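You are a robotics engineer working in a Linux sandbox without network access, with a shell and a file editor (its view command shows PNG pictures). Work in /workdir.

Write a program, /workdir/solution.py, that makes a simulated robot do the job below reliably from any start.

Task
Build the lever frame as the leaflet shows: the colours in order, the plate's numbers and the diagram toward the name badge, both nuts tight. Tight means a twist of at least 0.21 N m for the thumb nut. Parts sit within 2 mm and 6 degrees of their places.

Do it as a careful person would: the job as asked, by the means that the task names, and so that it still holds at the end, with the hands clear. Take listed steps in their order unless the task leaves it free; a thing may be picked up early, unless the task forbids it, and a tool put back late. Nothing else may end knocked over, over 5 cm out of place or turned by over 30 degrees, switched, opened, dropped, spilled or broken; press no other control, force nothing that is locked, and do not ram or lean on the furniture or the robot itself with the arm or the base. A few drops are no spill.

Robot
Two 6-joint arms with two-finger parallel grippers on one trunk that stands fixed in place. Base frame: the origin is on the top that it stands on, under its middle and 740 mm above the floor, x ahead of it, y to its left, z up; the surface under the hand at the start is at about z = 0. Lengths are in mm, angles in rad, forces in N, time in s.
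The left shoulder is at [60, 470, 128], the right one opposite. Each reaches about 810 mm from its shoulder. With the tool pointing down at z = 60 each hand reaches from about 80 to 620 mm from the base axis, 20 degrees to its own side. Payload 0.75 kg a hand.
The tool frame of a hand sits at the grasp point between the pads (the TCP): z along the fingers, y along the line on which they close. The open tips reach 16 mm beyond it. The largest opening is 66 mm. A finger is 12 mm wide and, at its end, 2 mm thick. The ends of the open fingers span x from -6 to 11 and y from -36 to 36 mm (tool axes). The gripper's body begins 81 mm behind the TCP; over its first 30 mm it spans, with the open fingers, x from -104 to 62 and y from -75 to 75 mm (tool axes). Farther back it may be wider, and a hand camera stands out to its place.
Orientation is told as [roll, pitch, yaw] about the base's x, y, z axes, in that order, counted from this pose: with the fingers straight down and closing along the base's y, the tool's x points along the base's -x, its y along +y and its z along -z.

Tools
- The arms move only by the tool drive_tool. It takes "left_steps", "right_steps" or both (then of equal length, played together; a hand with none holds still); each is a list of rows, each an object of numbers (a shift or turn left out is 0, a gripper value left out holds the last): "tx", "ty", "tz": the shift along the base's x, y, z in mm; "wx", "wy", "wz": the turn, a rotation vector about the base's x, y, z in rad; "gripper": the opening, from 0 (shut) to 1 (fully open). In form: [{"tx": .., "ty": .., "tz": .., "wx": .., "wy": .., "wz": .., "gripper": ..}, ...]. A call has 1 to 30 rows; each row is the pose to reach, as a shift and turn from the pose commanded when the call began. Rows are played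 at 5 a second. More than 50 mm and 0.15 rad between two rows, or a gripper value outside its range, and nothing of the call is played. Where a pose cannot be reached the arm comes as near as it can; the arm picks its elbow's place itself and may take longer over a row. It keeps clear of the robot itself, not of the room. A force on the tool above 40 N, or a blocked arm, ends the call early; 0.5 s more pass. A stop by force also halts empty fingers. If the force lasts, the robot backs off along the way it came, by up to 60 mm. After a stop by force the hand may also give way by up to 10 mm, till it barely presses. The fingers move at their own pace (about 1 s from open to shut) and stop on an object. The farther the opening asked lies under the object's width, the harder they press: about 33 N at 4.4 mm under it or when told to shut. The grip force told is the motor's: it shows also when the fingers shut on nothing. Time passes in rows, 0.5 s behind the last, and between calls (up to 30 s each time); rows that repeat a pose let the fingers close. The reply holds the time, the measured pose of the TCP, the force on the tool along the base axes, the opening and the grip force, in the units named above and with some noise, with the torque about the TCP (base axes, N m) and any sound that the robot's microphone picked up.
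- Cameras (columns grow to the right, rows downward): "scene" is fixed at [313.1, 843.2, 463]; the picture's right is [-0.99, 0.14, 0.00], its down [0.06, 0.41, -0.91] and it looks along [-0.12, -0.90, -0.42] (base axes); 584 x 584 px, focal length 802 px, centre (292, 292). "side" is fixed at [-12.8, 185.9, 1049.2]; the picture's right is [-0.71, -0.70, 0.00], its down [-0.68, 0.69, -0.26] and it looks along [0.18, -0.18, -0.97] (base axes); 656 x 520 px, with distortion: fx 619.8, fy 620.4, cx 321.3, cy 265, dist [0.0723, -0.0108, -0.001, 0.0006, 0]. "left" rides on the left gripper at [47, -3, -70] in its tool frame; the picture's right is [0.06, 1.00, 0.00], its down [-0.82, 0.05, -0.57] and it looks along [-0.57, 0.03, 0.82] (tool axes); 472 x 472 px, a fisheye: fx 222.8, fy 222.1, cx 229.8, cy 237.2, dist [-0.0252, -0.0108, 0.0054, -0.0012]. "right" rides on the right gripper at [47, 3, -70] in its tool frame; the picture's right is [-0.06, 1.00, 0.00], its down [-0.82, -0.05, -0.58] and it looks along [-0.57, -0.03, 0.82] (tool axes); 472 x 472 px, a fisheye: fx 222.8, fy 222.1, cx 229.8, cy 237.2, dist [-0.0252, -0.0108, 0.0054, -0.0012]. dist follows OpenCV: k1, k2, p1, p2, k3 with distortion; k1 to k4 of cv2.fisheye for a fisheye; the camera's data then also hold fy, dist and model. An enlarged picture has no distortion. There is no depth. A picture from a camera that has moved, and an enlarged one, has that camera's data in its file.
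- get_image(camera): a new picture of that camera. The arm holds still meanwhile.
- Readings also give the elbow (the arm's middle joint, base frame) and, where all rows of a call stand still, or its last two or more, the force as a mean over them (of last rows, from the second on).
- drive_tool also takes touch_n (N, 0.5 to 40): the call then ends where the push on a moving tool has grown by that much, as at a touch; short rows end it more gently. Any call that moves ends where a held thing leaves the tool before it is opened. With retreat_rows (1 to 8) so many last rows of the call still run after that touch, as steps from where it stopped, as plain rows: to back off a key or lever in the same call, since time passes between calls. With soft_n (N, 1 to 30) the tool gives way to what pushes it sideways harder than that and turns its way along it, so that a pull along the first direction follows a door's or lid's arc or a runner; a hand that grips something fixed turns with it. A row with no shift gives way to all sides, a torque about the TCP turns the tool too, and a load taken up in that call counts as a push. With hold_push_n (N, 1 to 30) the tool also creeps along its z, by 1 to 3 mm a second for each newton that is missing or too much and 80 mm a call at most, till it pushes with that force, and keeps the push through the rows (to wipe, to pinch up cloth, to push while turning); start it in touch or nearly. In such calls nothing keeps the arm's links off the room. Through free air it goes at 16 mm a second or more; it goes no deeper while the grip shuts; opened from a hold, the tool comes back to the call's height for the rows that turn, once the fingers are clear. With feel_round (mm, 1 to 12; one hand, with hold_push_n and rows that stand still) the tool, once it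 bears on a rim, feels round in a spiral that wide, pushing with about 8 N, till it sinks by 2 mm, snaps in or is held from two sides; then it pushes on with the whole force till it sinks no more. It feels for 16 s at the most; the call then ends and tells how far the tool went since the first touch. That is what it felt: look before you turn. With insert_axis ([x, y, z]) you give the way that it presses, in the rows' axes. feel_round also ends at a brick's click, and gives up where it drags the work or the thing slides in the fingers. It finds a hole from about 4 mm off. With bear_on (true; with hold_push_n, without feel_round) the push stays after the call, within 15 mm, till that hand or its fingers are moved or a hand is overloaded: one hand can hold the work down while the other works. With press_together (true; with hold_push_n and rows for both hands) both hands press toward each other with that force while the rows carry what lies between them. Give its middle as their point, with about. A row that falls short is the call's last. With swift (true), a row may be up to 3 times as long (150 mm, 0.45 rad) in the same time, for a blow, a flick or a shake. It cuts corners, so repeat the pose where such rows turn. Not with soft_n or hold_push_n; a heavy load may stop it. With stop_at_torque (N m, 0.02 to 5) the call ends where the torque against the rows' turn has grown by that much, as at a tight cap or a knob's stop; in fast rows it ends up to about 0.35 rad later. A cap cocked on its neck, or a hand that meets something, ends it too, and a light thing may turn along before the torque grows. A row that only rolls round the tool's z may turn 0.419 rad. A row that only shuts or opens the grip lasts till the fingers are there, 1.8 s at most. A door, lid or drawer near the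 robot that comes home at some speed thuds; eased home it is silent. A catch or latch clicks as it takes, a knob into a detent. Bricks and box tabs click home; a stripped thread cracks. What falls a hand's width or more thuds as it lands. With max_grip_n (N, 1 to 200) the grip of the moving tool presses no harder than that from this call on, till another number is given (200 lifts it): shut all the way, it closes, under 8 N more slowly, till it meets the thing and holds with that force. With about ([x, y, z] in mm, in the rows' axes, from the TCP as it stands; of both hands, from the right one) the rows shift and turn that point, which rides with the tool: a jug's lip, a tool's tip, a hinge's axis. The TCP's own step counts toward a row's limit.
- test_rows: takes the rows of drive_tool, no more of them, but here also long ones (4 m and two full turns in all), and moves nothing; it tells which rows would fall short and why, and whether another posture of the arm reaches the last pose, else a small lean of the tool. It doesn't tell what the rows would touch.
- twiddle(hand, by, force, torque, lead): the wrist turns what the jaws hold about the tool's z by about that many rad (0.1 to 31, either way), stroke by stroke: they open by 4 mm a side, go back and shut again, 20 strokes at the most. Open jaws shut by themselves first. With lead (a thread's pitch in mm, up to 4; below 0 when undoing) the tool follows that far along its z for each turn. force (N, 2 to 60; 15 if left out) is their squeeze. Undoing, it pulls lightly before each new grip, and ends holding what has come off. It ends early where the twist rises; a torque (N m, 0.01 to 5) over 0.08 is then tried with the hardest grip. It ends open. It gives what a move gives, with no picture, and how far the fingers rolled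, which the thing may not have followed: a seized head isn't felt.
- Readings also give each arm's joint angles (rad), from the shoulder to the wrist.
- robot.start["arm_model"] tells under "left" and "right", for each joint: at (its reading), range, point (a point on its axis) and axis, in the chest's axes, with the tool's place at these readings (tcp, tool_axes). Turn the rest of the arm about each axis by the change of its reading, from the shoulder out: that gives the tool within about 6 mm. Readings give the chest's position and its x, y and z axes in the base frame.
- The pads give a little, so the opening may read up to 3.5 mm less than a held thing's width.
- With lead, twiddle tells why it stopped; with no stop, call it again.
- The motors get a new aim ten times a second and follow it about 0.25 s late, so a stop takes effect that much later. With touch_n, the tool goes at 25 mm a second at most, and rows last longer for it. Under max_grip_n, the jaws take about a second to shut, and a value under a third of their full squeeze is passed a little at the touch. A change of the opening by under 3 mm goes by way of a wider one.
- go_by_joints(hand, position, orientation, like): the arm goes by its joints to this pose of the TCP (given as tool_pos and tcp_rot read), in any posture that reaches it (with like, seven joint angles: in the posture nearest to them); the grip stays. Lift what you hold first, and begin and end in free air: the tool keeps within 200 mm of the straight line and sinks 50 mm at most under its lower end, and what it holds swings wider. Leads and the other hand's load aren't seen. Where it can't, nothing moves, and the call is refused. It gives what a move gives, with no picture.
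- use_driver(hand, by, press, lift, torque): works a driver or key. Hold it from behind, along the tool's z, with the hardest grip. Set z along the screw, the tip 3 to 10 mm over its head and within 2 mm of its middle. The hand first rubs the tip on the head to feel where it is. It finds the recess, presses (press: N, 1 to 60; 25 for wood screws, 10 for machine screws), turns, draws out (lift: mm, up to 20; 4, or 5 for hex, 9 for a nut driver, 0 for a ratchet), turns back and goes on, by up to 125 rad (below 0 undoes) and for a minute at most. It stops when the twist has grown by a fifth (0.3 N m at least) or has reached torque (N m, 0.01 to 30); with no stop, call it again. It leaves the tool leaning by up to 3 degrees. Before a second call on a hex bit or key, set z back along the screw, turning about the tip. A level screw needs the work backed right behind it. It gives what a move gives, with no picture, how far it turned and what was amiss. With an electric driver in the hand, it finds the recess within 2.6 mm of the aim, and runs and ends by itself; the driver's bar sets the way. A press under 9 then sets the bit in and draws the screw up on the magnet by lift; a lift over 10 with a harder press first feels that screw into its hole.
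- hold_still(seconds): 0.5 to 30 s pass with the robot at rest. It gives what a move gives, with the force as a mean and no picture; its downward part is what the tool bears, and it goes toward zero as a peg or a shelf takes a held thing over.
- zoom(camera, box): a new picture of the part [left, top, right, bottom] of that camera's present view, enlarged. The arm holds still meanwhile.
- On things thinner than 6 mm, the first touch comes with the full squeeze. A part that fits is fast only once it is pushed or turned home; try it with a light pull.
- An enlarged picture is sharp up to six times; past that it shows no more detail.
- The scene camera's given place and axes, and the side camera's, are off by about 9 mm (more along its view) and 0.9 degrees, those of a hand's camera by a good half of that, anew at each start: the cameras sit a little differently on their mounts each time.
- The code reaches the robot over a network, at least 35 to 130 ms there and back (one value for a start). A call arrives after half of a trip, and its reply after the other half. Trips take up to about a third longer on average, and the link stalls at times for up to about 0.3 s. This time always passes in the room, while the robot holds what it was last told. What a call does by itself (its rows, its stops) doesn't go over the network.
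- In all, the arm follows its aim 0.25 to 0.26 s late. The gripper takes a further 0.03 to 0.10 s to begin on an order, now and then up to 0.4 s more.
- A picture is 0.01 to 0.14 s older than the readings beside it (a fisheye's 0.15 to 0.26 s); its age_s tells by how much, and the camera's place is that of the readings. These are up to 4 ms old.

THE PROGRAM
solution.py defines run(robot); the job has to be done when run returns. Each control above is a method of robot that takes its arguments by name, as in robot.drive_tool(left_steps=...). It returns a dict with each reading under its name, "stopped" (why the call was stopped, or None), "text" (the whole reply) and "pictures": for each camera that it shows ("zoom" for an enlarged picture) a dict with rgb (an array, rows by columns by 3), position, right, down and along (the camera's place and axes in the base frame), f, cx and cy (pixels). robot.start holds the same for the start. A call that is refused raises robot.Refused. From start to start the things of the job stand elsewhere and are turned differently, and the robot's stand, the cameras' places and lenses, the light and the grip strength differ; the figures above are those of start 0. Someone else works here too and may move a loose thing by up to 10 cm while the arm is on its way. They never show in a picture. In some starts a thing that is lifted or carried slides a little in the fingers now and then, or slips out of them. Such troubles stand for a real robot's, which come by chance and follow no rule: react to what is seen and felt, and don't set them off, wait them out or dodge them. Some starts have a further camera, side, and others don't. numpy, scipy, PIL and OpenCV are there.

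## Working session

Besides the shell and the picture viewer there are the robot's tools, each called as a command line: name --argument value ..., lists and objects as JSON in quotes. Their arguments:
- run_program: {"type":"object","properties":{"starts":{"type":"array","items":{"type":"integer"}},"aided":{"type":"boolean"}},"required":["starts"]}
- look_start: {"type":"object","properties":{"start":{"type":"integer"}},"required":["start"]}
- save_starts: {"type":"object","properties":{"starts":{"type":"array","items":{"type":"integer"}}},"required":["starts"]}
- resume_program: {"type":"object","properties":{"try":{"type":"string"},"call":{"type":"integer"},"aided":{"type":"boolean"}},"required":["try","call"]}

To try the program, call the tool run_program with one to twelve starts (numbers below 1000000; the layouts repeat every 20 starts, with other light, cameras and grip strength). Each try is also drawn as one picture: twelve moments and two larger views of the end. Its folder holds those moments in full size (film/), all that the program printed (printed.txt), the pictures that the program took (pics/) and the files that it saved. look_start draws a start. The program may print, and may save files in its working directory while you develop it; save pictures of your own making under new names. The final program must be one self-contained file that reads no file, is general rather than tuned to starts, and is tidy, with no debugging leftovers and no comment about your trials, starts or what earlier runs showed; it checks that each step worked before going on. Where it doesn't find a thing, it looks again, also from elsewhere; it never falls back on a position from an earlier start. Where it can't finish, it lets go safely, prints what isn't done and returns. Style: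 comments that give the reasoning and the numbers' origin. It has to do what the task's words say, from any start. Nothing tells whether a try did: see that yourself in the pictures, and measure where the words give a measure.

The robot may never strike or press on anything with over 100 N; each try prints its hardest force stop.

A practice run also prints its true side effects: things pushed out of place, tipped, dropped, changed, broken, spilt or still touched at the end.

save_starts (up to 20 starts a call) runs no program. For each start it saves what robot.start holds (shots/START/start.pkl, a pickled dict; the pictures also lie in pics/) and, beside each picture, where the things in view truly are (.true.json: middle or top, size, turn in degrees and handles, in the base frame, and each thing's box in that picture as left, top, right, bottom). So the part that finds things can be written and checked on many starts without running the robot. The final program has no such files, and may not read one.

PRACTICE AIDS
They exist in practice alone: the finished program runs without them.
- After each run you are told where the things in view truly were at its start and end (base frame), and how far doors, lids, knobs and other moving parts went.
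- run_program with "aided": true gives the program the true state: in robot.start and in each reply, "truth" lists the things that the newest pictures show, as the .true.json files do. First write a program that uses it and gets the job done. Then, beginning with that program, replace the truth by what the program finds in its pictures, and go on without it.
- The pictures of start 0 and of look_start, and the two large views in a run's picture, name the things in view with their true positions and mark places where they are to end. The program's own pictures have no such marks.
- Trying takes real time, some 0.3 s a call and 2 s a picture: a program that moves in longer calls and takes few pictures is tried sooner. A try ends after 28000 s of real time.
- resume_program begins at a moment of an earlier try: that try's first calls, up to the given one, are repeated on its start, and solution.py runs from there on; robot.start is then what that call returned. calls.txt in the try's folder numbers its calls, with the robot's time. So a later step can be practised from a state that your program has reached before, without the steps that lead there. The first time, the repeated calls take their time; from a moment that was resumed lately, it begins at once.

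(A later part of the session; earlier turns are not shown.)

```bash
cd /workdir && cat src/p6_handle.py
```

```text
# ----------------------------------------------------------------------------------------------
# Taking a part, however it has come to lie, and getting over mishaps
# ----------------------------------------------------------------------------------------------

TWELVE = np.arange(12) * np.pi / 6
# The hold for fitting a shape: the tool's pose in its axes, and its width between the fingers.
HOLDS = {
    LEVER: (hand_at(0, PAD_X - 2, 97, QUARTER), 6),
    PILLAR: (hand_at(PAD_X, 0, TIPS + 12), 18),
    # Off its middle, so that the camera comes down beyond the last lever.
    PLATE: (hand_at(55, 0, TIPS - 6, np.pi), 50),
    NUT: (hand_at(PAD_X, 0, TIPS + 2.5), 29),
    # It hangs from its middle; the hand leans, or the wrist would not reach as far as the groove.
    DIAGRAM: (pose((15, 0, DIAGRAM_TOP - 4), (0, 0.5, 0)) @ hand_at(0, 0, 0, np.pi), 5)}
# Where else the fingertips can take a shape: a point of it, and each yaw with the width there.
PINCHES = {
    LEVER: ((0, -2, 55), [(0, 11), (QUARTER, 6), (np.pi, 11), (-QUARTER, 6)]),
    PILLAR: ((0, 0, 22), [(yaw, 18) for yaw in TWELVE]),
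    PLATE: ((0, 0, 3), [(0, 50), (np.pi, 50)]),
    NUT: ((0, 0, 9), [(yaw, 29) for yaw in TWELVE]),
    DIAGRAM: ((0, 0, DIAGRAM_TOP - 15), [(0, 5), (np.pi, 5)])}
# How a part that cannot be stood up at once is laid on the table.
TOPPLED = {LEVER: [pose((-17 * s, 0, 8.9), (0, s * QUARTER, 0)) for s in (1, -1)]
           + [pose((0, 17 * s, 21.8), (s * QUARTER, 0, 0)) for s in (1, -1)],
           PILLAR: [pose((-17, 0, 8.95), (0, QUARTER, 0))],
           NUT: [pose((-9, 0, 14.5), (0, QUARTER, 0)), pose((0, 0, NUT_TOP), (np.pi, 0, 0))]}
# Spots on the bare strip of table between the robot and the work; both hands reach the first ones.
SPARE_SPOTS = [(165, 15), (150, -50), (150, 80), (135, 150), (135, -100), (110, 210), (110, -170),
               (110, 280), (110, -250), (95, 100), (95, -70)]


def holds(shape):
    tool, width = HOLDS[shape]
    return [(standing(0, 0, 0, yaw) @ tool, width) for yaw in (TWELVE if shape in ROUND_SHAPES else [0])]


def pinches(shape, leans):
    """Makeshift holds, with the hand at these leans and the tips 5 mm beyond the point."""
    point, sides = PINCHES[shape]
    tool = hand_at(PAD_X, 0, TIPS - 5)
    return [(standing(*point, yaw) @ pose(turn=(0, lean, 0)) @ tool, width)
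            for yaw, width in sides for lean in leans]


@functools.cache
def grasps_by_rank(shape):
    """First the holds for fitting. Then those that can stand the part on the table: at 0.8 rad the
    hand leans as much on taking a lying part as on standing it up. Last, those that only move it,
    or lay a nut that is upside down on its side without the hand's cameras meeting the table."""
    standing_up = [pinch for pinch in pinches(shape, (0.1, -0.1, 0.35, -0.35, 0.8, -0.8, 0.92, -0.92))
                   if headroom(pose((-200, 0, 0)) @ pinch[0]) > 2]
    others = pinches(shape, (1.25, -1.25, QUARTER, -QUARTER, 2.22, 2.35, -2.35, -2.48))
    return holds(shape), standing_up, others


class Handling(Watch):
    def worth(self, arm, tool, gap, part, least):
        """How handy this pose of the hand is; -inf if it leans too far or has less room than least."""
        if tool[2, 2] > -0.55 or abs(tool[2, 1]) > 0.4:
            return -np.inf
        room = self.room(arm, tool, gap, (part, self.other(arm)))       # that one will step aside
        if room <= least:
            return -np.inf
        return min(room, 12) - 3 * abs(roll_of(tool)) - 8 * tool[2, 2] - 30 * abs(tool[2, 1])

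    def choose(self, arm, part, place, grasps, least=-3):
        """The handiest of these grasps of a part at place, with its width and the fingers' opening."""
        floor = heights(part.shape, place).min()
        for spare in (22, 10):                  # between two levers there is room for 10 mm only
            options = []
            for grasp, width in grasps:
                tool, opening = place @ grasp, min(width + spare, WIDEST)
                if floor < PLATE_REST - 6:      # on a flat surface, the tips stay just above it
                    tips = corners(tool, span(5, PAD_X), [0], [TIPS])
                    tool = raised(tool, max(0, floor + 1 - tips[:, 2].min()))
                options.append((self.worth(arm, tool, opening, part, least), tool, width, opening))
            for worth, tool, width, opening in sorted(options, key=lambda option: -option[0]):
                if worth > -np.inf and arm.reaches(tool) and arm.reaches(raised(tool, 50)):
                    return inverse(place) @ tool, width, opening
        return None

    def take(self, arm, part, ranks=3):
        """Picks a part up with the best grasp there is, with this hand if it can, and returns which."""
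        places = [part.pose]
        if part.shape is PILLAR and tilt_of(part.pose) > 1:             # its two ends are alike
            places.append(part.pose @ pose((0, 0, PILLAR_TOP), (np.pi, 0, 0)))
        for grasps in grasps_by_rank(part.shape)[:ranks]:
            for hand, place in itertools.product((arm, self.other(arm)), places):
                choice = self.choose(hand, part, place, grasps)
                if choice:
                    part.pose = place
                    self.grasp(hand, part, *choice)
                    here = hand.pose
                    hand.move(raised(here, 16), pace=6, rest=0)     # gently off its peg or rim
                    hand.move(self.in_the_clear(hand, raised(here, 32), hand.gap), pace=20)
                    return hand
        return None

    def grasp(self, arm, part, grasp, width, opening):
        self.park(self.other(arm))
        over = heights(part.shape, part.pose).max() - apply(part.pose @ grasp, (0, 0, TIPS))[2]
        self.travel(arm, self.in_the_clear(arm, raised(part.pose @ grasp, over + 18), opening), opening)
        if self.glance(arm, part).support <= 0.55:
            self.miss(part, "is not where it was")
        tool = part.pose @ grasp
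        arm.move(pose((0, 0, arm.pose[2, 3] - tool[2, 3])) @ tool, raised(tool, over), tool, pace=12)
        arm.settle(tool, 0.9)
        arm.grip(0)
        say('gap', arm.gap, np.round(xyzw(inverse(tool) @ arm.pose), 1))
        if not width - 3.5 < arm.gap < width + 2:           # the pads give by up to 3.5 mm
            self.miss(part, f"is {width} mm wide, but the fingers closed to {arm.gap:.0f} mm")
        part.goes_with(arm)
        part.width = arm.gap
        # The fingers draw the part into their middle.
        part.local[1, 3] -= apply(part.local, apply(grasp, (0, 0, TIPS)))[1]

    def hold(self, arm):
        """The tool's pose in the axes of the part that it holds."""
        part = self.load(arm)
        grasp = inverse(part.local)
        if part.shape in ROUND_SHAPES:          # however a round part is turned, the hand is not
            grasp = standing(0, 0, 0, -roll_of(grasp)) @ grasp
        return grasp

    def let_go(self, arm, wider, rise):
        self.load(arm).goes_with(None)
        arm.grip(min(arm.gap + wider, WIDEST))
        if rise:
            arm.move(raised(arm.pose, rise), pace=12)

    def spare_place(self, arm, taker, spots):
        """Where to put the held part, upright if it can be, so that taker gets a better hold of it."""
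        part = self.load(arm)
        fitting, standing_up, _ = grasps_by_rank(part.shape)
        rests = [(np.eye(4), fitting)]
        rests += [(rest, standing_up) for rest in [np.eye(4)] + TOPPLED.get(part.shape, [])]
        grasp = self.hold(arm)
        for rest, wanted in rests:
            if part.shape in ROUND_SHAPES and abs(rest[2, 2]) < 0.5:    # it lies on any of its sides
                rest = min((rest @ standing(0, 0, 0, yaw) for yaw in TWELVE), key=lambda m: (m @ grasp)[2, 2])
            for spot in spots:
                places = [standing(*spot, 0, yaw) @ rest for yaw in TWELVE]
                options = [(self.worth(arm, raised(place @ grasp, 8), arm.gap + 16, None, 7), place)
                           for place in places]
                for worth, place in sorted(options, key=lambda option: -option[0]):
                    if worth > -np.inf and arm.reaches(place @ grasp):
                        part.carrier, local = None, part.local
                        fits = not taker or self.choose(taker, part, place, wanted, 4)
                        part.carrier, part.local = arm, local
                        if fits and self.way(arm, raised(place @ grasp, 35), arm.gap, 6):
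                            return place
                        if fits:
                            break
        raise Trouble(f"there is no room to put the {part.name} down")

    def set_down(self, arm, taker, spots=SPARE_SPOTS):
        """With no taker the part is only to be got rid of, and goes down by touch instead of by sight."""
        part = self.load(arm)
        self.park(self.other(arm))
        place = self.spare_place(arm, taker, spots)

        def at(z):
            return raised(place, z) @ self.hold(arm)

        self.travel(arm, at(35))
        if taker:
            self.sight(arm)
            arm.move(at(5), pace=12)
            arm.settle(at(5), 2, tries=2)
        for z in [-1.5] if taker else range(27, -2, -4):
            arm.move(at(z), touching=True, pace=2)
            if arm.pose[2, 3] > at(z)[2, 3] + 4:
                break
        top = heights(part.shape, place).max() - apply(arm.pose, (0, 0, TIPS))[2]
        self.let_go(arm, 16, max(top, 0) + 25)
        part.pose = pose((*(part.pose - place)[:2, 3], 0)) @ place
        if part.fell or tilt_of(place) > 0.1:   # it may have rolled or toppled
            self.forget(part, fell=True)

    def turn_over(self, plate):
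        """Pinched lightly at one end, the plate swings in the fingers. So it is lifted, carried
        hanging to the bare strip, and laid down on its other face. Returns whether it could be."""
        def held(end, yaw, swing):
            return standing(124 * end, 0, 2, yaw) @ pose(turn=(0, swing, 0)) @ hand_at(PAD_X, 0, TIPS - 2)

        def free(arm, tool):
            return arm.reaches(tool) and self.room(arm, tool, WIDEST, (plate, self.other(arm))) > 0

        others = [(part.shape, part.pose) for part in self.known if part is not plate] + [(TRUNK, np.eye(4))]
        places = [standing(*spot, 2, yaw) for spot in SPARE_SPOTS for yaw in (-QUARTER, QUARTER)]
        places = [place for place in places if all(clearance(PLATE, place, *other) > 10 for other in others)]
        for place, arm, end, yaw in itertools.product(places, self.arms[::-1], (1, -1), (0, np.pi)):
            # The hand comes down in an arc round the plate's foot, 260 mm from the pads.
            arc = [place @ pose((260 * end * (np.sin(a) - 1), 0, 260 * np.cos(a))) @ held(end, yaw, 0)
                   for a in np.linspace(0, QUARTER, 16)]
            if all(free(arm, tool) for tool in [raised(arc[0], 25)] + arc[::5]):
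                choice = self.choose(arm, plate, plate.pose, [(held(end, yaw, np.pi), 50)])
                if choice and free(arm, raised(plate.pose @ choice[0], 290)):
                    break
        else:
            return False
        self.grasp(arm, plate, *choice)
        try:
            arm.play([arm.aim], 0, squeeze=12)
            arm.move(hand_at(*raised(arm.pose, 290)[:3, 3], roll_of(arm.pose)), pace=12)
            plate.local = inverse(held(end, yaw, end * np.cos(yaw) * QUARTER))
            self.travel(arm, raised(arc[0], 25))
            arm.move(arc[0], pace=6)
            arm.move(*arc, touching=True, pace=15)
            plate.pose = place
        finally:
            self.let_go(arm, 16, 30)
            self.forget(plate, fell=True)
        return True

    def loose_neighbours(self, part, within):
        """The parts near this one that are neither held nor fitted, the nearest first."""
        def distance(other):
            return clearance(part.shape, part.pose, other.shape, other.pose)

        return sorted((other for other in self.known if other.carrier is None
                       and other not in (part, self.base) and distance(other) < within), key=distance)

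    def make_way(self, arm, part):
        """The hand is 160 mm wide, so to get at a part among others it puts the nearest one aside."""
        spots = sorted(SPARE_SPOTS, key=lambda spot: -np.linalg.norm(spot - part.pose[:2, 3]))
        for other in self.loose_neighbours(part, 110):
            hand = other.shape is not PLATE and self.take(arm, other, ranks=1)
            if hand:
                self.set_down(hand, hand, spots)
                if tilt_of(part.pose) > 0.1:    # it may have leaned on that one
                    self.forget(part)
                return
        self.miss(part, "lies where no hand can get at it")

    def fetch(self, arm, part):
        """Gets the part into this hand, in the hold for fitting it. If it lies out of the hand's
        reach, as the left stud's parts do, or has toppled, it goes by way of the table."""
        for _ in range(9):
            if part.carrier is arm:
                off = difference(self.hold(arm), HOLDS[part.shape][0])
                if np.linalg.norm(off[:3]) < 20 and np.linalg.norm(off[3:]) < 0.2:
                    return self.park(self.other(arm))
            for hand in self.arms:
                if self.load(hand):
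                    self.set_down(hand, arm if part.carrier is hand else hand)
            self.find([part])
            upside_down = part.shape is PLATE and tilt_of(part.pose) > 2.5
            if not (self.turn_over(part) if upside_down else self.take(arm, part)):
                self.make_way(arm, part)
        raise Trouble(f"the {arm.side} hand gets no good hold of the {part.name}")

    def free_fingers(self, arm):
        """Notes what has become of the hand's load, and backs the hand off, open if it is empty."""
        arm.note(self.robot.hold_still(seconds=0.5))
        load = self.load(arm)
        if load and arm.gap < 1.5:
            self.forget(load, fell=True)
        elif load and abs(arm.gap - load.width) > 3:
            load.fell = True
        if not self.load(arm) and arm.gap < WIDEST - 10:
            arm.grip(arm.gap + 10)
        self.back_off(arm)

    def recover(self, part):
        """After a mishap with this part: frees the hands, and looks at what may have moved."""
        for arm in sorted(self.arms, key=lambda arm: not self.load(arm)):
            self.free_fingers(arm)
        if self.base not in self.known:
            self.find_base()
        for arm in self.arms:
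            if self.load(arm) and self.load(arm).fell:
                self.set_down(arm, None)
        if part.carrier in self.arms:
            return
        # What fell may have knocked others over, and the stop for it comes some 130 mm late.
        near = self.loose_neighbours(part, 200 if part.fell else 80)
        for arm, _ in itertools.islice(self.lookouts(part.pose[:2, 3]), bool(near)):
            for other in near:
                if 0 < self.glance(arm, other).support <= 0.4:
                    self.forget(other, part.fell)
        self.find([part] + [other for other in self.parts if other is not part])
```

```bash
cd /workdir && cat src/p5_watch.py
```

```text
# ----------------------------------------------------------------------------------------------
# Finding the parts, and keeping an eye on them
# ----------------------------------------------------------------------------------------------

PAD_X = 3.7                     # the middle of the fingertips, in tool axes
# The leaflet's levers 1 to 6, and their paint's red, green and blue as a share of the table's.
PAINTS = {"yellow": (1.03, 0.85, 0.19), "red": (0.80, 0.25, 0.22), "blue": (0.33, 0.43, 0.70),
          "black": (0.30, 0.30, 0.32), "brown": (0.58, 0.40, 0.27), "white": (0.95, 0.96, 0.97)}
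# Steel, brass and green paint: the ranges of their shades' red less green and blue less green.
TINTS = {PILLAR: ((-0.12, 0.13), (-0.16, 0.2)), NUT: ((0.05, 0.5), (-1.7, -0.5)),
         PLATE: ((-0.42, -0.06), (-0.2, 0.1)), DIAGRAM: ((-9, 9), (-9, 9))}
# How a fallen part may lie: its tilt in degrees, and the height of its lowest point. 10 mm will do
# for the table, a board or the base's slab; the others are the pillars', studs' and levers' tops.
LIES = {LEVER: [(0, 10), (25, 10), (65, 5), (90, 10), (115, 5)],
        PILLAR: [(0, 10), (45, 10), (90, 10), (90, 32)],
        NUT: [(0, 10), (45, 10), (90, 10), (135, 10), (180, 10), (0, 60), (180, 60)],
        PLATE: [(0, 10), (20, 10), (55, 10), (90, 10), (160, 10), (180, 10), (0, 60), (20, 60), (0, 139)],
        DIAGRAM: [(0, 10), (45, 10), (90, 10)]}
# Where a hand looks from: mm from the middle of what it looks at, and its yaw. The fingers hide a
# third of the view, and another third each time.
LOOKOUTS = [(25, 0, 0), (-30, 0, 0), (0, 45, -1.1), (0, -45, 1.1), (75, 0, 0)]


def level(place, z):
    return standing(place[0, 3], place[1, 3], z, yaw_of(place))


def at_rest(view, shape, seen, z, within):
    """A pose as seen, less the picture's errors if that leaves it upright, or at height z as well.

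    One picture tells the distance worst, so the shape gets to that height along the line of sight."""
    if tilt_of(seen) > min(0.07, 2 / np.abs(shape.hull[:, :2]).max()):
        return seen
    middle = apply(seen, shape.middle)
    sight, rise = middle - view.camera[:3, 3], z - seen[2, 3]
    if abs(rise) < within:
        middle = middle + sight * rise / min(sight[2], -0.5 * np.linalg.norm(sight))
    return standing(*middle, yaw_of(seen)) @ pose(-shape.middle)


def surroundings(points, place, margin=8):
    """A box round a part's points. Enlarged more than this, rounded edges are too broad to find."""
    low, high = points.min(0), points.max(0)
    x, y = ((min(low[i], -16) - margin, max(high[i], 16) + margin) for i in (0, 1))
    return corners(place, x, y, (low[2], high[2]))


def size_of(shape):
    return np.ptp(shape.hull, axis=0).max() / 2


def doubt(shape, sideways, height, tilt):
    """The spread for a fit. Its ends being off tells a shape's yaw; a pillar shows no yaw at all."""
    yaw = {PILLAR: 0.001, NUT: 0.12}.get(shape, 0.4 * sideways / np.abs(shape.hull[:, :2]).max())
    return np.array([sideways, sideways, height, tilt, tilt, yaw])


def unlike(part, shades):
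    """How far these shades (see View) are from a part's own colour; under 1 they can be it."""
    if part.shape is LEVER:
        paint = np.log(np.add(PAINTS[part.name.split()[0]], 0.06))
        hue, off = paint - paint.mean(), shades - paint
        # Cameras and light make a paint more or less vivid, and shadows change its brightness more
        # than its hue. The two nearest paints are 0.47 apart.
        off = off - np.clip(off @ hue / (hue @ hue), -0.2, 0.3)[..., None] * hue
        return np.linalg.norm(off - 0.7 * off.mean(-1, keepdims=True), axis=-1) / 0.23
    low, high = np.transpose(TINTS[part.shape])
    return (np.abs(2 * (shades[..., ::2] - shades[..., 1:2]) - low - high) / (high - low)).max(-1)


def shade_at(view, spots, blockers):
    """The median shade of those of the spots that show; NaN if they are few."""
    solids, pixels = np.concatenate([blockers, view.blockers]), view.pixels(spots)
    shown = view.shows(spots, pixels) & ~hidden(view.camera[:3, 3], spots, solids)
    columns, rows = pixels[shown].round().astype(int).T
    return np.median(view.shades[rows, columns], 0) if len(rows) >= 12 else np.full(3, np.nan)


def looks_like(view, part, place, blockers):
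    """Whether the part's own colour shows there. By its edges, an empty rim could be a pillar."""
    if part.shape is LEVER:                     # its bare handle hides some of the paint
        blockers = np.concatenate([LEVER.solids_at(place)[2:], blockers])
    if part.shape is PLATE:                     # one of the four margins of its slots is of brass
        solids, margins = np.concatenate([PLATE.solids_at(place), blockers]), []
        for y, z in itertools.product((-19, 19), (0, PLATE_TOP)):
            _, green, blue = shade_at(view, apply(place, np.linspace((-90, y, z), (90, y, z))), solids)
            if np.isfinite(green):
                margins.append((green - blue > 0.4) == (y < 0 < z))
        if not margins or not all(margins):
            return False
    return unlike(part, shade_at(view, apply(place, part.shape.core), blockers)) < 1


def ways_to_lie(shape):
    """Poses in which a shape may come to rest after a fall, with its painted middle over the origin."""
    rests = []
    for tilt, floor in LIES[shape]:
        for side in range(1 if shape in ROUND_SHAPES or tilt % 180 == 0 else 4):
            rest = pose(turn=(0, np.radians(tilt), 0)) @ standing(0, 0, 0, side * QUARTER)
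            z = heights(shape, rest)
            if np.ptp(z) < 170:                 # nothing is higher for it to lean on
                rests.append(pose((*-apply(rest, shape.core.mean(0))[:2], floor - z.min())) @ rest)
    return rests


class Watch(Bench):
    def __init__(self, robot):
        super().__init__(robot)
        # Till a part is seen, its pose only says where to begin looking: the base is in front of
        # the robot, the levers' board on the left and the fittings' board on the right.
        left, right = (standing(x, y, BOARD_TOP, -QUARTER) for x, y in ((265, 320), (225, -285)))
        self.base = Part("base", BASE, standing(280, 45, 0, -QUARTER))
        self.levers = [Part(f"{paint} lever", LEVER, left) for paint in PAINTS]
        self.pillars = [Part("pillar", PILLAR, right) for _ in range(2)]
        self.nuts = [Part("nut", NUT, right) for _ in range(2)]
        self.plate, self.diagram = Part("plate", PLATE, right), Part("diagram", DIAGRAM, right)
        self.parts = self.levers + self.pillars + self.nuts + [self.plate, self.diagram]

    def look(self, arm, points=None):
        view, other = arm.look(points), self.other(arm)
        hand = hand_shape(round(other.gap)).solids_at(other.pose)
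        view.blockers = np.concatenate([view.blockers, hand])
        return view

    def base_in(self, view):
        """The base's best fit in a view from above, wherever it stands within 110 mm."""
        yaws = yaw_of(self.base.pose) + np.radians(np.arange(-30, 31, 5))
        rests = [standing(0, 0, z) for z in (-12, 12)]      # an arm not yet calibrated errs as much
        guesses = distinct(Search(view, BASE, NOTHING).anywhere(rests, yaws, self.base.pose[:2, 3], 110), BASE, 4)
        for spread in ([6, 6, 12, 0.06, 0.06, 0.03], [2, 2, 3, 0.01, 0.01, 0.005]):
            fits = [fit([view], BASE, guess, spread, starts=2) for guess in guesses or [self.base.pose]]
            best = max(fits, key=lambda seen: seen.count)
            guesses = [best.pose @ pose((x, 0, 0)) for x in range(-60, 61, 30)]     # the sockets look alike
        return best

    def survey(self):
        """Calibrates both arms on the base, which each of them looks at from four sides or more."""
        fingers, sightings = [], []
        for arm in self.arms:
            self.park(arm)
            shape = fingers_shape(arm.gap)
            shape.solids = NOTHING
            view = View(arm.look().lens, arm.told_mount)
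            seen = fit([view], shape, np.eye(4), [5, 4, 7, 0.008, 0.008, 0.008])
            seen.pose = inverse(arm.told_mount) @ seen.pose
            arm.mount = inverse(seen.pose)
            fingers.append(seen)
        for arm, side in zip(self.arms, (1, -1)):
            own = []
            for x, y, z, yaw in ((300, 130, 210, 0), (270, 70, 150, -1.57), (290, 0, 150, 0),
                                 (220, 40, 180, 0.79), (240, 90, 200, -0.6), (310, 30, 200, 0.4)):
                if len(own) < 4:
                    arm.move(hand_at(x, 20 + side * y, z, side * yaw), rest=2)
                    view = arm.look()
                    seen = self.base_in(view)
                    seen.pose = inverse(view.camera) @ seen.pose
                    if seen.support > 0.7:
                        own.append((arm, arm.joints, seen))
            self.park(arm)
            if len(own) < 3:
                raise Trouble(f"the {arm.side} hand does not see the base")
            sightings += own
        self.base.pose, misfits = calibrate(self.arms, fingers, sightings)
        say('survey', np.round(misfits.max(), 1), [round(float(f.support), 2) for f in fingers + [s[2] for s in sightings]], np.round(xyzw(self.base.pose), 1))
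        if misfits.max() > 6:                   # a false sighting; true ones stay within 3 sigmas
            del sightings[misfits.argmax()]
            self.base.pose, misfits = calibrate(self.arms, fingers, sightings)
        if misfits.max() > 6:
            raise Trouble("the views of the base disagree")
        self.known.append(self.base)

    def lookouts(self, middle):
        """Takes an empty hand to one place after another over this spot, and then all over the
        table, and yields it and the middle of what it sees. At 205 mm it passes over everything."""
        elsewhere = [np.array([x, y]) for x in (170, 350) for y in range(-400, 401, 160)]
        elsewhere.sort(key=lambda spot: np.linalg.norm(spot - middle))
        tours = [(middle, lookout) for lookout in LOOKOUTS] + [(spot, LOOKOUTS[0]) for spot in elsewhere]
        for spot, (x, y, yaw) in tours:
            tool = hand_at(max(spot[0] + x, 190), spot[1] + y, 205, yaw)
            for arm in self.arms[::1 if spot[1] > 0 else -1]:
                if not self.load(arm) and arm.reaches(tool):
                    self.park(self.other(arm))
                    if self.room(arm, tool, WIDEST) > 10:
                        self.travel(arm, tool, WIDEST)
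                        yield arm, spot
                        break

    def vacant(self, shape, place):
        """Whether a shape could be there: not in the room of a known thing, and not in mid-air."""
        on_base = np.abs(apply(inverse(self.base.pose) @ place, shape.hull))[:, :2] < BASE.hull.max(0)[:2]
        if heights(shape, place).min() > PLATE_REST + 8 and not on_base.all(1).any():
            return False
        core = apply(place, 0.8 * shape.hull + 0.2 * shape.middle)
        solids = np.concatenate([self.blockers(), LEAFLET.solids, TRUNK.solids])
        return (solids[..., :3] @ core.T + solids[..., 3:] < 0).all(1).any(0).mean() < 0.1

    def which(self, view, parts, place, fallen=False):
        """The one of these parts, all of one shape, that this pose in the view can be."""
        parts = [part for part in parts if part not in self.known]
        if parts and (fallen or parts[0].shape is LEVER):
            blockers = self.blockers()
            parts = [part for part in parts if looks_like(view, part, place, blockers)]
        return parts[0] if parts and self.vacant(parts[0].shape, place) else None

    def guesses(self, view, middle, parts, fallen):
        """Likely poses in a whole view of these parts, all of one shape."""
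        shape, blockers = parts[0].shape, np.concatenate([self.blockers(), LEAFLET.solids])
        step = 5 if shape in (PLATE, DIAGRAM) else 10
        if fallen:
            search = Search(view, shape, blockers, np.min([unlike(part, view.shades) for part in parts], 0))
            places = search.anywhere(ways_to_lie(shape), np.radians(np.arange(0, 360, step)), middle, 175)
            places = distinct(places, shape, 30) + [part.pose for part in parts]
            places = [place for _, place in sorted(map(search.any_way, places), key=lambda pair: pair[0])]
        else:
            rests = [standing(0, 0, PLATE_REST if shape is PLATE else BOARD_TOP)]
            places = Search(view, shape, blockers).anywhere(rests, np.radians(np.arange(-130, -49, step)), middle, 175)
        return distinct(places, shape, 8 + 2 * len(parts), lambda place: self.which(view, parts, place, fallen))

    def spot(self, arm, view, middle, parts, fallen):
        """Poses of these parts, all of one shape, that are guessed in the whole view and borne out
        by an enlarged one; the best come first."""
        shape, blockers = parts[0].shape, self.blockers()
        spread = doubt(shape, 3, 3, min(0.1, 6 / size_of(shape)) if fallen else 0.005)
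        fits = [fit([view], shape, guess, spread, blockers, shape.middle, starts=2)
                for guess in self.guesses(view, middle, parts, fallen)]
        tried, proved = [], []
        for guess in sorted(fits, key=lambda guess: -guess.score):
            if (guess.support > 0.45 and len(tried) < len(parts) + (4 if fallen else 2)
                    and all(apart(guess.pose, other, shape) for other in tried)
                    and self.which(view, parts, guess.pose, fallen)):
                tried.append(guess.pose)
                close = self.look(arm, surroundings(shape.hull, guess.pose))
                seen = fit([close], shape, guess.pose, spread * [0.6, 0.6, 1, 1, 1, 1], blockers, shape.middle)
                say('   spot', parts[0].name.split()[-1], int(fallen), round(guess.support, 2), round(guess.count), '->', round(seen.support, 2), round(seen.weakest, 2), round(seen.count), np.round(xyzw(seen.pose)))
                # Along the rim of a board or of a sheet, a shape's edges fit one way only.
                if seen.weakest > 0.42 and seen.count > 30:
                    proved.append(seen)
        return [seen.pose for seen in sorted(proved, key=lambda seen: -seen.support)]

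    def examine(self, shape, place):
        """One picture tells badly how high a fallen part lies, how it leans and which way round it
        is; four from different sides tell it well. Returns its pose, or None if they don't show it."""
        pivot, blockers = shape.middle, self.blockers()
        views = [self.look(arm, surroundings(shape.hull, place, max(14, 45 - size_of(shape))))
                 for arm, _ in itertools.islice(self.lookouts(apply(place, pivot)[:2]), 4)]
        spread, best = doubt(shape, 5, 5, min(0.13, 8 / size_of(shape))), Fit(place)
        turned = pose((0, 0, 2 * pivot[2]), (np.pi, 0, 0)) if shape is NUT else standing(0, 0, 0, np.pi)
        for turn, share in ((np.eye(4), 1), (turned, 1), (np.eye(4), 0.5), (turned, 0.5)):
            joint = fit(views, shape, best.pose @ turn, share * spread, blockers, pivot).pose
            # The camera's poses are half a mm off each, so the edges are counted view by view.
            each = [fit([view], shape, joint, doubt(shape, 0.6, 0.6, 0.004), blockers, pivot, starts=1)
                    for view in views]
            seen = Fit(joint, sum(one.shown for one in each), sum(one.count for one in each))
            say('     examine', round(seen.support, 2), round(seen.score), np.round(xyzw(seen.pose)), round(np.degrees(tilt_of(seen.pose))))
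            if seen.score > best.score and heights(shape, seen.pose).min() > -3.5:
                best = seen
        return at_rest(views[0], shape, best.pose, 0, 0) if best.support > 0.6 else None

    def note(self, view, parts, place):
        part = self.which(view, parts, place)
        if part:
            say('FOUND', part.name, np.round(xyzw(place), 1))
            part.carrier, part.pose, part.fell = None, place, False
            self.known.append(part)

    def find(self, parts):
        """Looks for parts that lie near each other, till all are found."""
        missing = [part for part in parts if part not in self.known]
        if not missing:
            return
        for k, (arm, middle) in enumerate(self.lookouts(missing[0].pose[:2, 3])):
            view, doubtful = self.look(arm), []
            # The big shapes go first, since they hide others. A part that is not known to have
            # fallen gets two looks as an upright one, before any way of lying counts.
            for fallen, shape in itertools.product((False, True), (DIAGRAM, PLATE, LEVER, PILLAR, NUT)):
                alike = [part for part in missing if part.shape is shape and part not in self.known
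                         and (part.fell == fallen or fallen and k >= 2)]
                for place in self.spot(arm, view, middle, alike, fallen) if alike else []:
                    if fallen:
                        doubtful.append((alike, place))
                    else:
                        z = PLATE_REST if shape is PLATE else BOARD_TOP
                        self.note(view, alike, at_rest(view, shape, place, z, 12))
            for alike, place in doubtful[:4]:
                place = self.examine(alike[0].shape, place) if self.which(view, alike, place) else None
                if place is not None:
                    self.note(view, alike, place)
            missing = [part for part in missing if part not in self.known]
            if not missing:
                return
        raise Lost("not found: " + ", ".join(part.name for part in missing))

    def find_base(self):
        for arm, _ in self.lookouts(self.base.pose[:2, 3]):
            seen = self.base_in(self.look(arm))
            say('BASE', round(seen.support, 2), np.round(xyzw(seen.pose), 1))
            if seen.support > 0.6:
                self.base.pose = level(seen.pose, 0)
                return self.known.append(self.base)
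        raise Lost("not found: base")

    def forget(self, part, fell=False):
        part.goes_with(None)
        part.fell = fell or tilt_of(part.pose) > 0.1
        self.known.remove(part)

    def miss(self, part, why):
        self.forget(part)
        raise Trouble(f"the {part.name} {why}")

    def refit(self, views, part, guess, spread, pivot=(0, 0, 0), floor=0):
        """A part's fit near guess, or five times as far off if it fits clearly better there.

        The rounded edges' highlights look like the part farther away, so it must stay over floor."""
        blockers = self.blockers(part)
        seen = fit(views, part.shape, guess, spread, blockers, pivot)
        if seen.support < 0.85:
            farther = fit(views, part.shape, guess, 5 * np.array(spread), blockers, pivot)
            lowest = heights(part.shape, farther.pose).min()
            if farther.support > seen.support + 0.08 and lowest > floor - 4:
                say('   wide', round(seen.support, 2), round(farther.support, 2))
                return farther
        return seen

    def glance(self, arm, part):
        """A close look at a part that nothing holds. Notes where it is, and returns the fit."""
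        close = self.look(arm, surroundings(part.shape.hull, part.pose))
        spread = doubt(part.shape, 2, 1.5, 0.003 if tilt_of(part.pose) < 0.01 else 0.015)
        seen = self.refit([close], part, part.pose, spread)
        say('check', part.name, round(seen.support, 2), np.round(xyzw(inverse(part.pose) @ seen.pose), 1))
        if seen.support > 0.55:
            # From above, the height of a tall thing is seen badly, and hardly matters.
            within = {LEVER: 4.5, DIAGRAM: 9}.get(part.shape, 2.5)
            part.pose = at_rest(close, part.shape, seen.pose, part.pose[2, 3], within)
        return seen

    def locate_base(self, views, near):
        """Notes where the base is; the fit is to be best near this point."""
        pivot = apply(inverse(self.base.pose), near) * [1, 1, 0]
        seen = self.refit(views, self.base, level(self.base.pose, 0),
                          [1.5, 1.5, 1, 0.003, 0.003, 0.006], pivot)
        say('   base', round(seen.support, 2), round(seen.shown), np.round(xyzw(inverse(self.base.pose) @ seen.pose), 1))
        if seen.shown < 40:                     # the plate can hide nearly all of it
            return
        if seen.support < 0.45:
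            self.miss(self.base, "is not where it was")
        self.base.pose = seen.pose

    def sight(self, arm, mark=None, eye=None):
        """Notes how the held part sits in the fingers, and where the base is if mark is a point of it.

        eye: the hand that looks, if it is the other one."""
        part, eye = self.load(arm), eye or arm
        # The part can slide on the pads and swing about the line between them, but hardly otherwise.
        across = np.abs(part.local[1, :3]) > 0.7
        spread = np.r_[np.where(across, 0.4, 1.0), np.where(across, 0.03, 0.007)]
        if part.shape in ROUND_SHAPES:
            spread[5] = doubt(part.shape, 1, 1, 1)[5]
        pads = apply(inverse(part.local), (PAD_X, 0, TIPS - 3))
        hull = part.shape.hull
        for margin in (8, 35):
            points = surroundings(hull[hull[:, 2] < 40] if eye is arm else hull, part.pose, margin)
            if mark is not None:
                points = np.vstack([points, corners(self.base.pose @ pose(mark), *[span(8)] * 3)])
            close = self.look(eye, points)
            seen = self.refit([close], part, part.pose, spread * (1 + (eye is not arm)), pads)
            say('sight', part.name, round(seen.support, 2), np.round(xyzw(inverse(part.pose) @ seen.pose), 1), arm.gap)
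            if seen.support > 0.5:
                part.pose = seen.pose
                if mark is not None:
                    self.locate_base([close, self.look(eye)], part.pose[:3, 3])
                return
        part.fell = True
        raise Trouble(f"the {part.name} is not seen in the fingers")

    def height(self, part, place=None):
        """How high the highest point of a part's foot is on the base."""
        foot = part.shape.hull * [1, 1, 0]
        return apply(inverse(self.base.pose) @ (part.pose if place is None else place), foot)[:, 2].max()

    def confirm(self, eye, part, seat, within):
        """Looks whether a part that was let go sits at seat on the base. Returns how much higher it is."""
        close = self.look(eye, surroundings(part.shape.hull, self.base.pose @ seat))
        self.locate_base([close, self.look(eye)], part.pose[:3, 3])
        place, spread = self.base.pose @ seat, doubt(part.shape, 0.5, 2, 0)
        spread[3:5] = np.minimum(1 / np.abs(part.shape.hull[:, 1::-1]).max(0), 0.02)
        seen = self.refit([close], part, place, spread, floor=place[2, 3])
        off = apply(inverse(place), seen.pose[:3, 3])
        say('CONFIRM', part.name, round(seen.support, 2), np.round(xyzw(inverse(place) @ seen.pose), 1), round(self.height(part, seen.pose) - seat[2, 3], 1))
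        if seen.support < 0.5:
            self.miss(part, "is not seen in its place")
        if self.height(part, seen.pose) > seat[2, 3] + within or np.linalg.norm(off[:2]) > 3:
            part.pose = seen.pose
            raise Trouble(f"the {part.name} does not sit in its place")
        part.carrier, part.local = self.base, seat
        return off[2]
```

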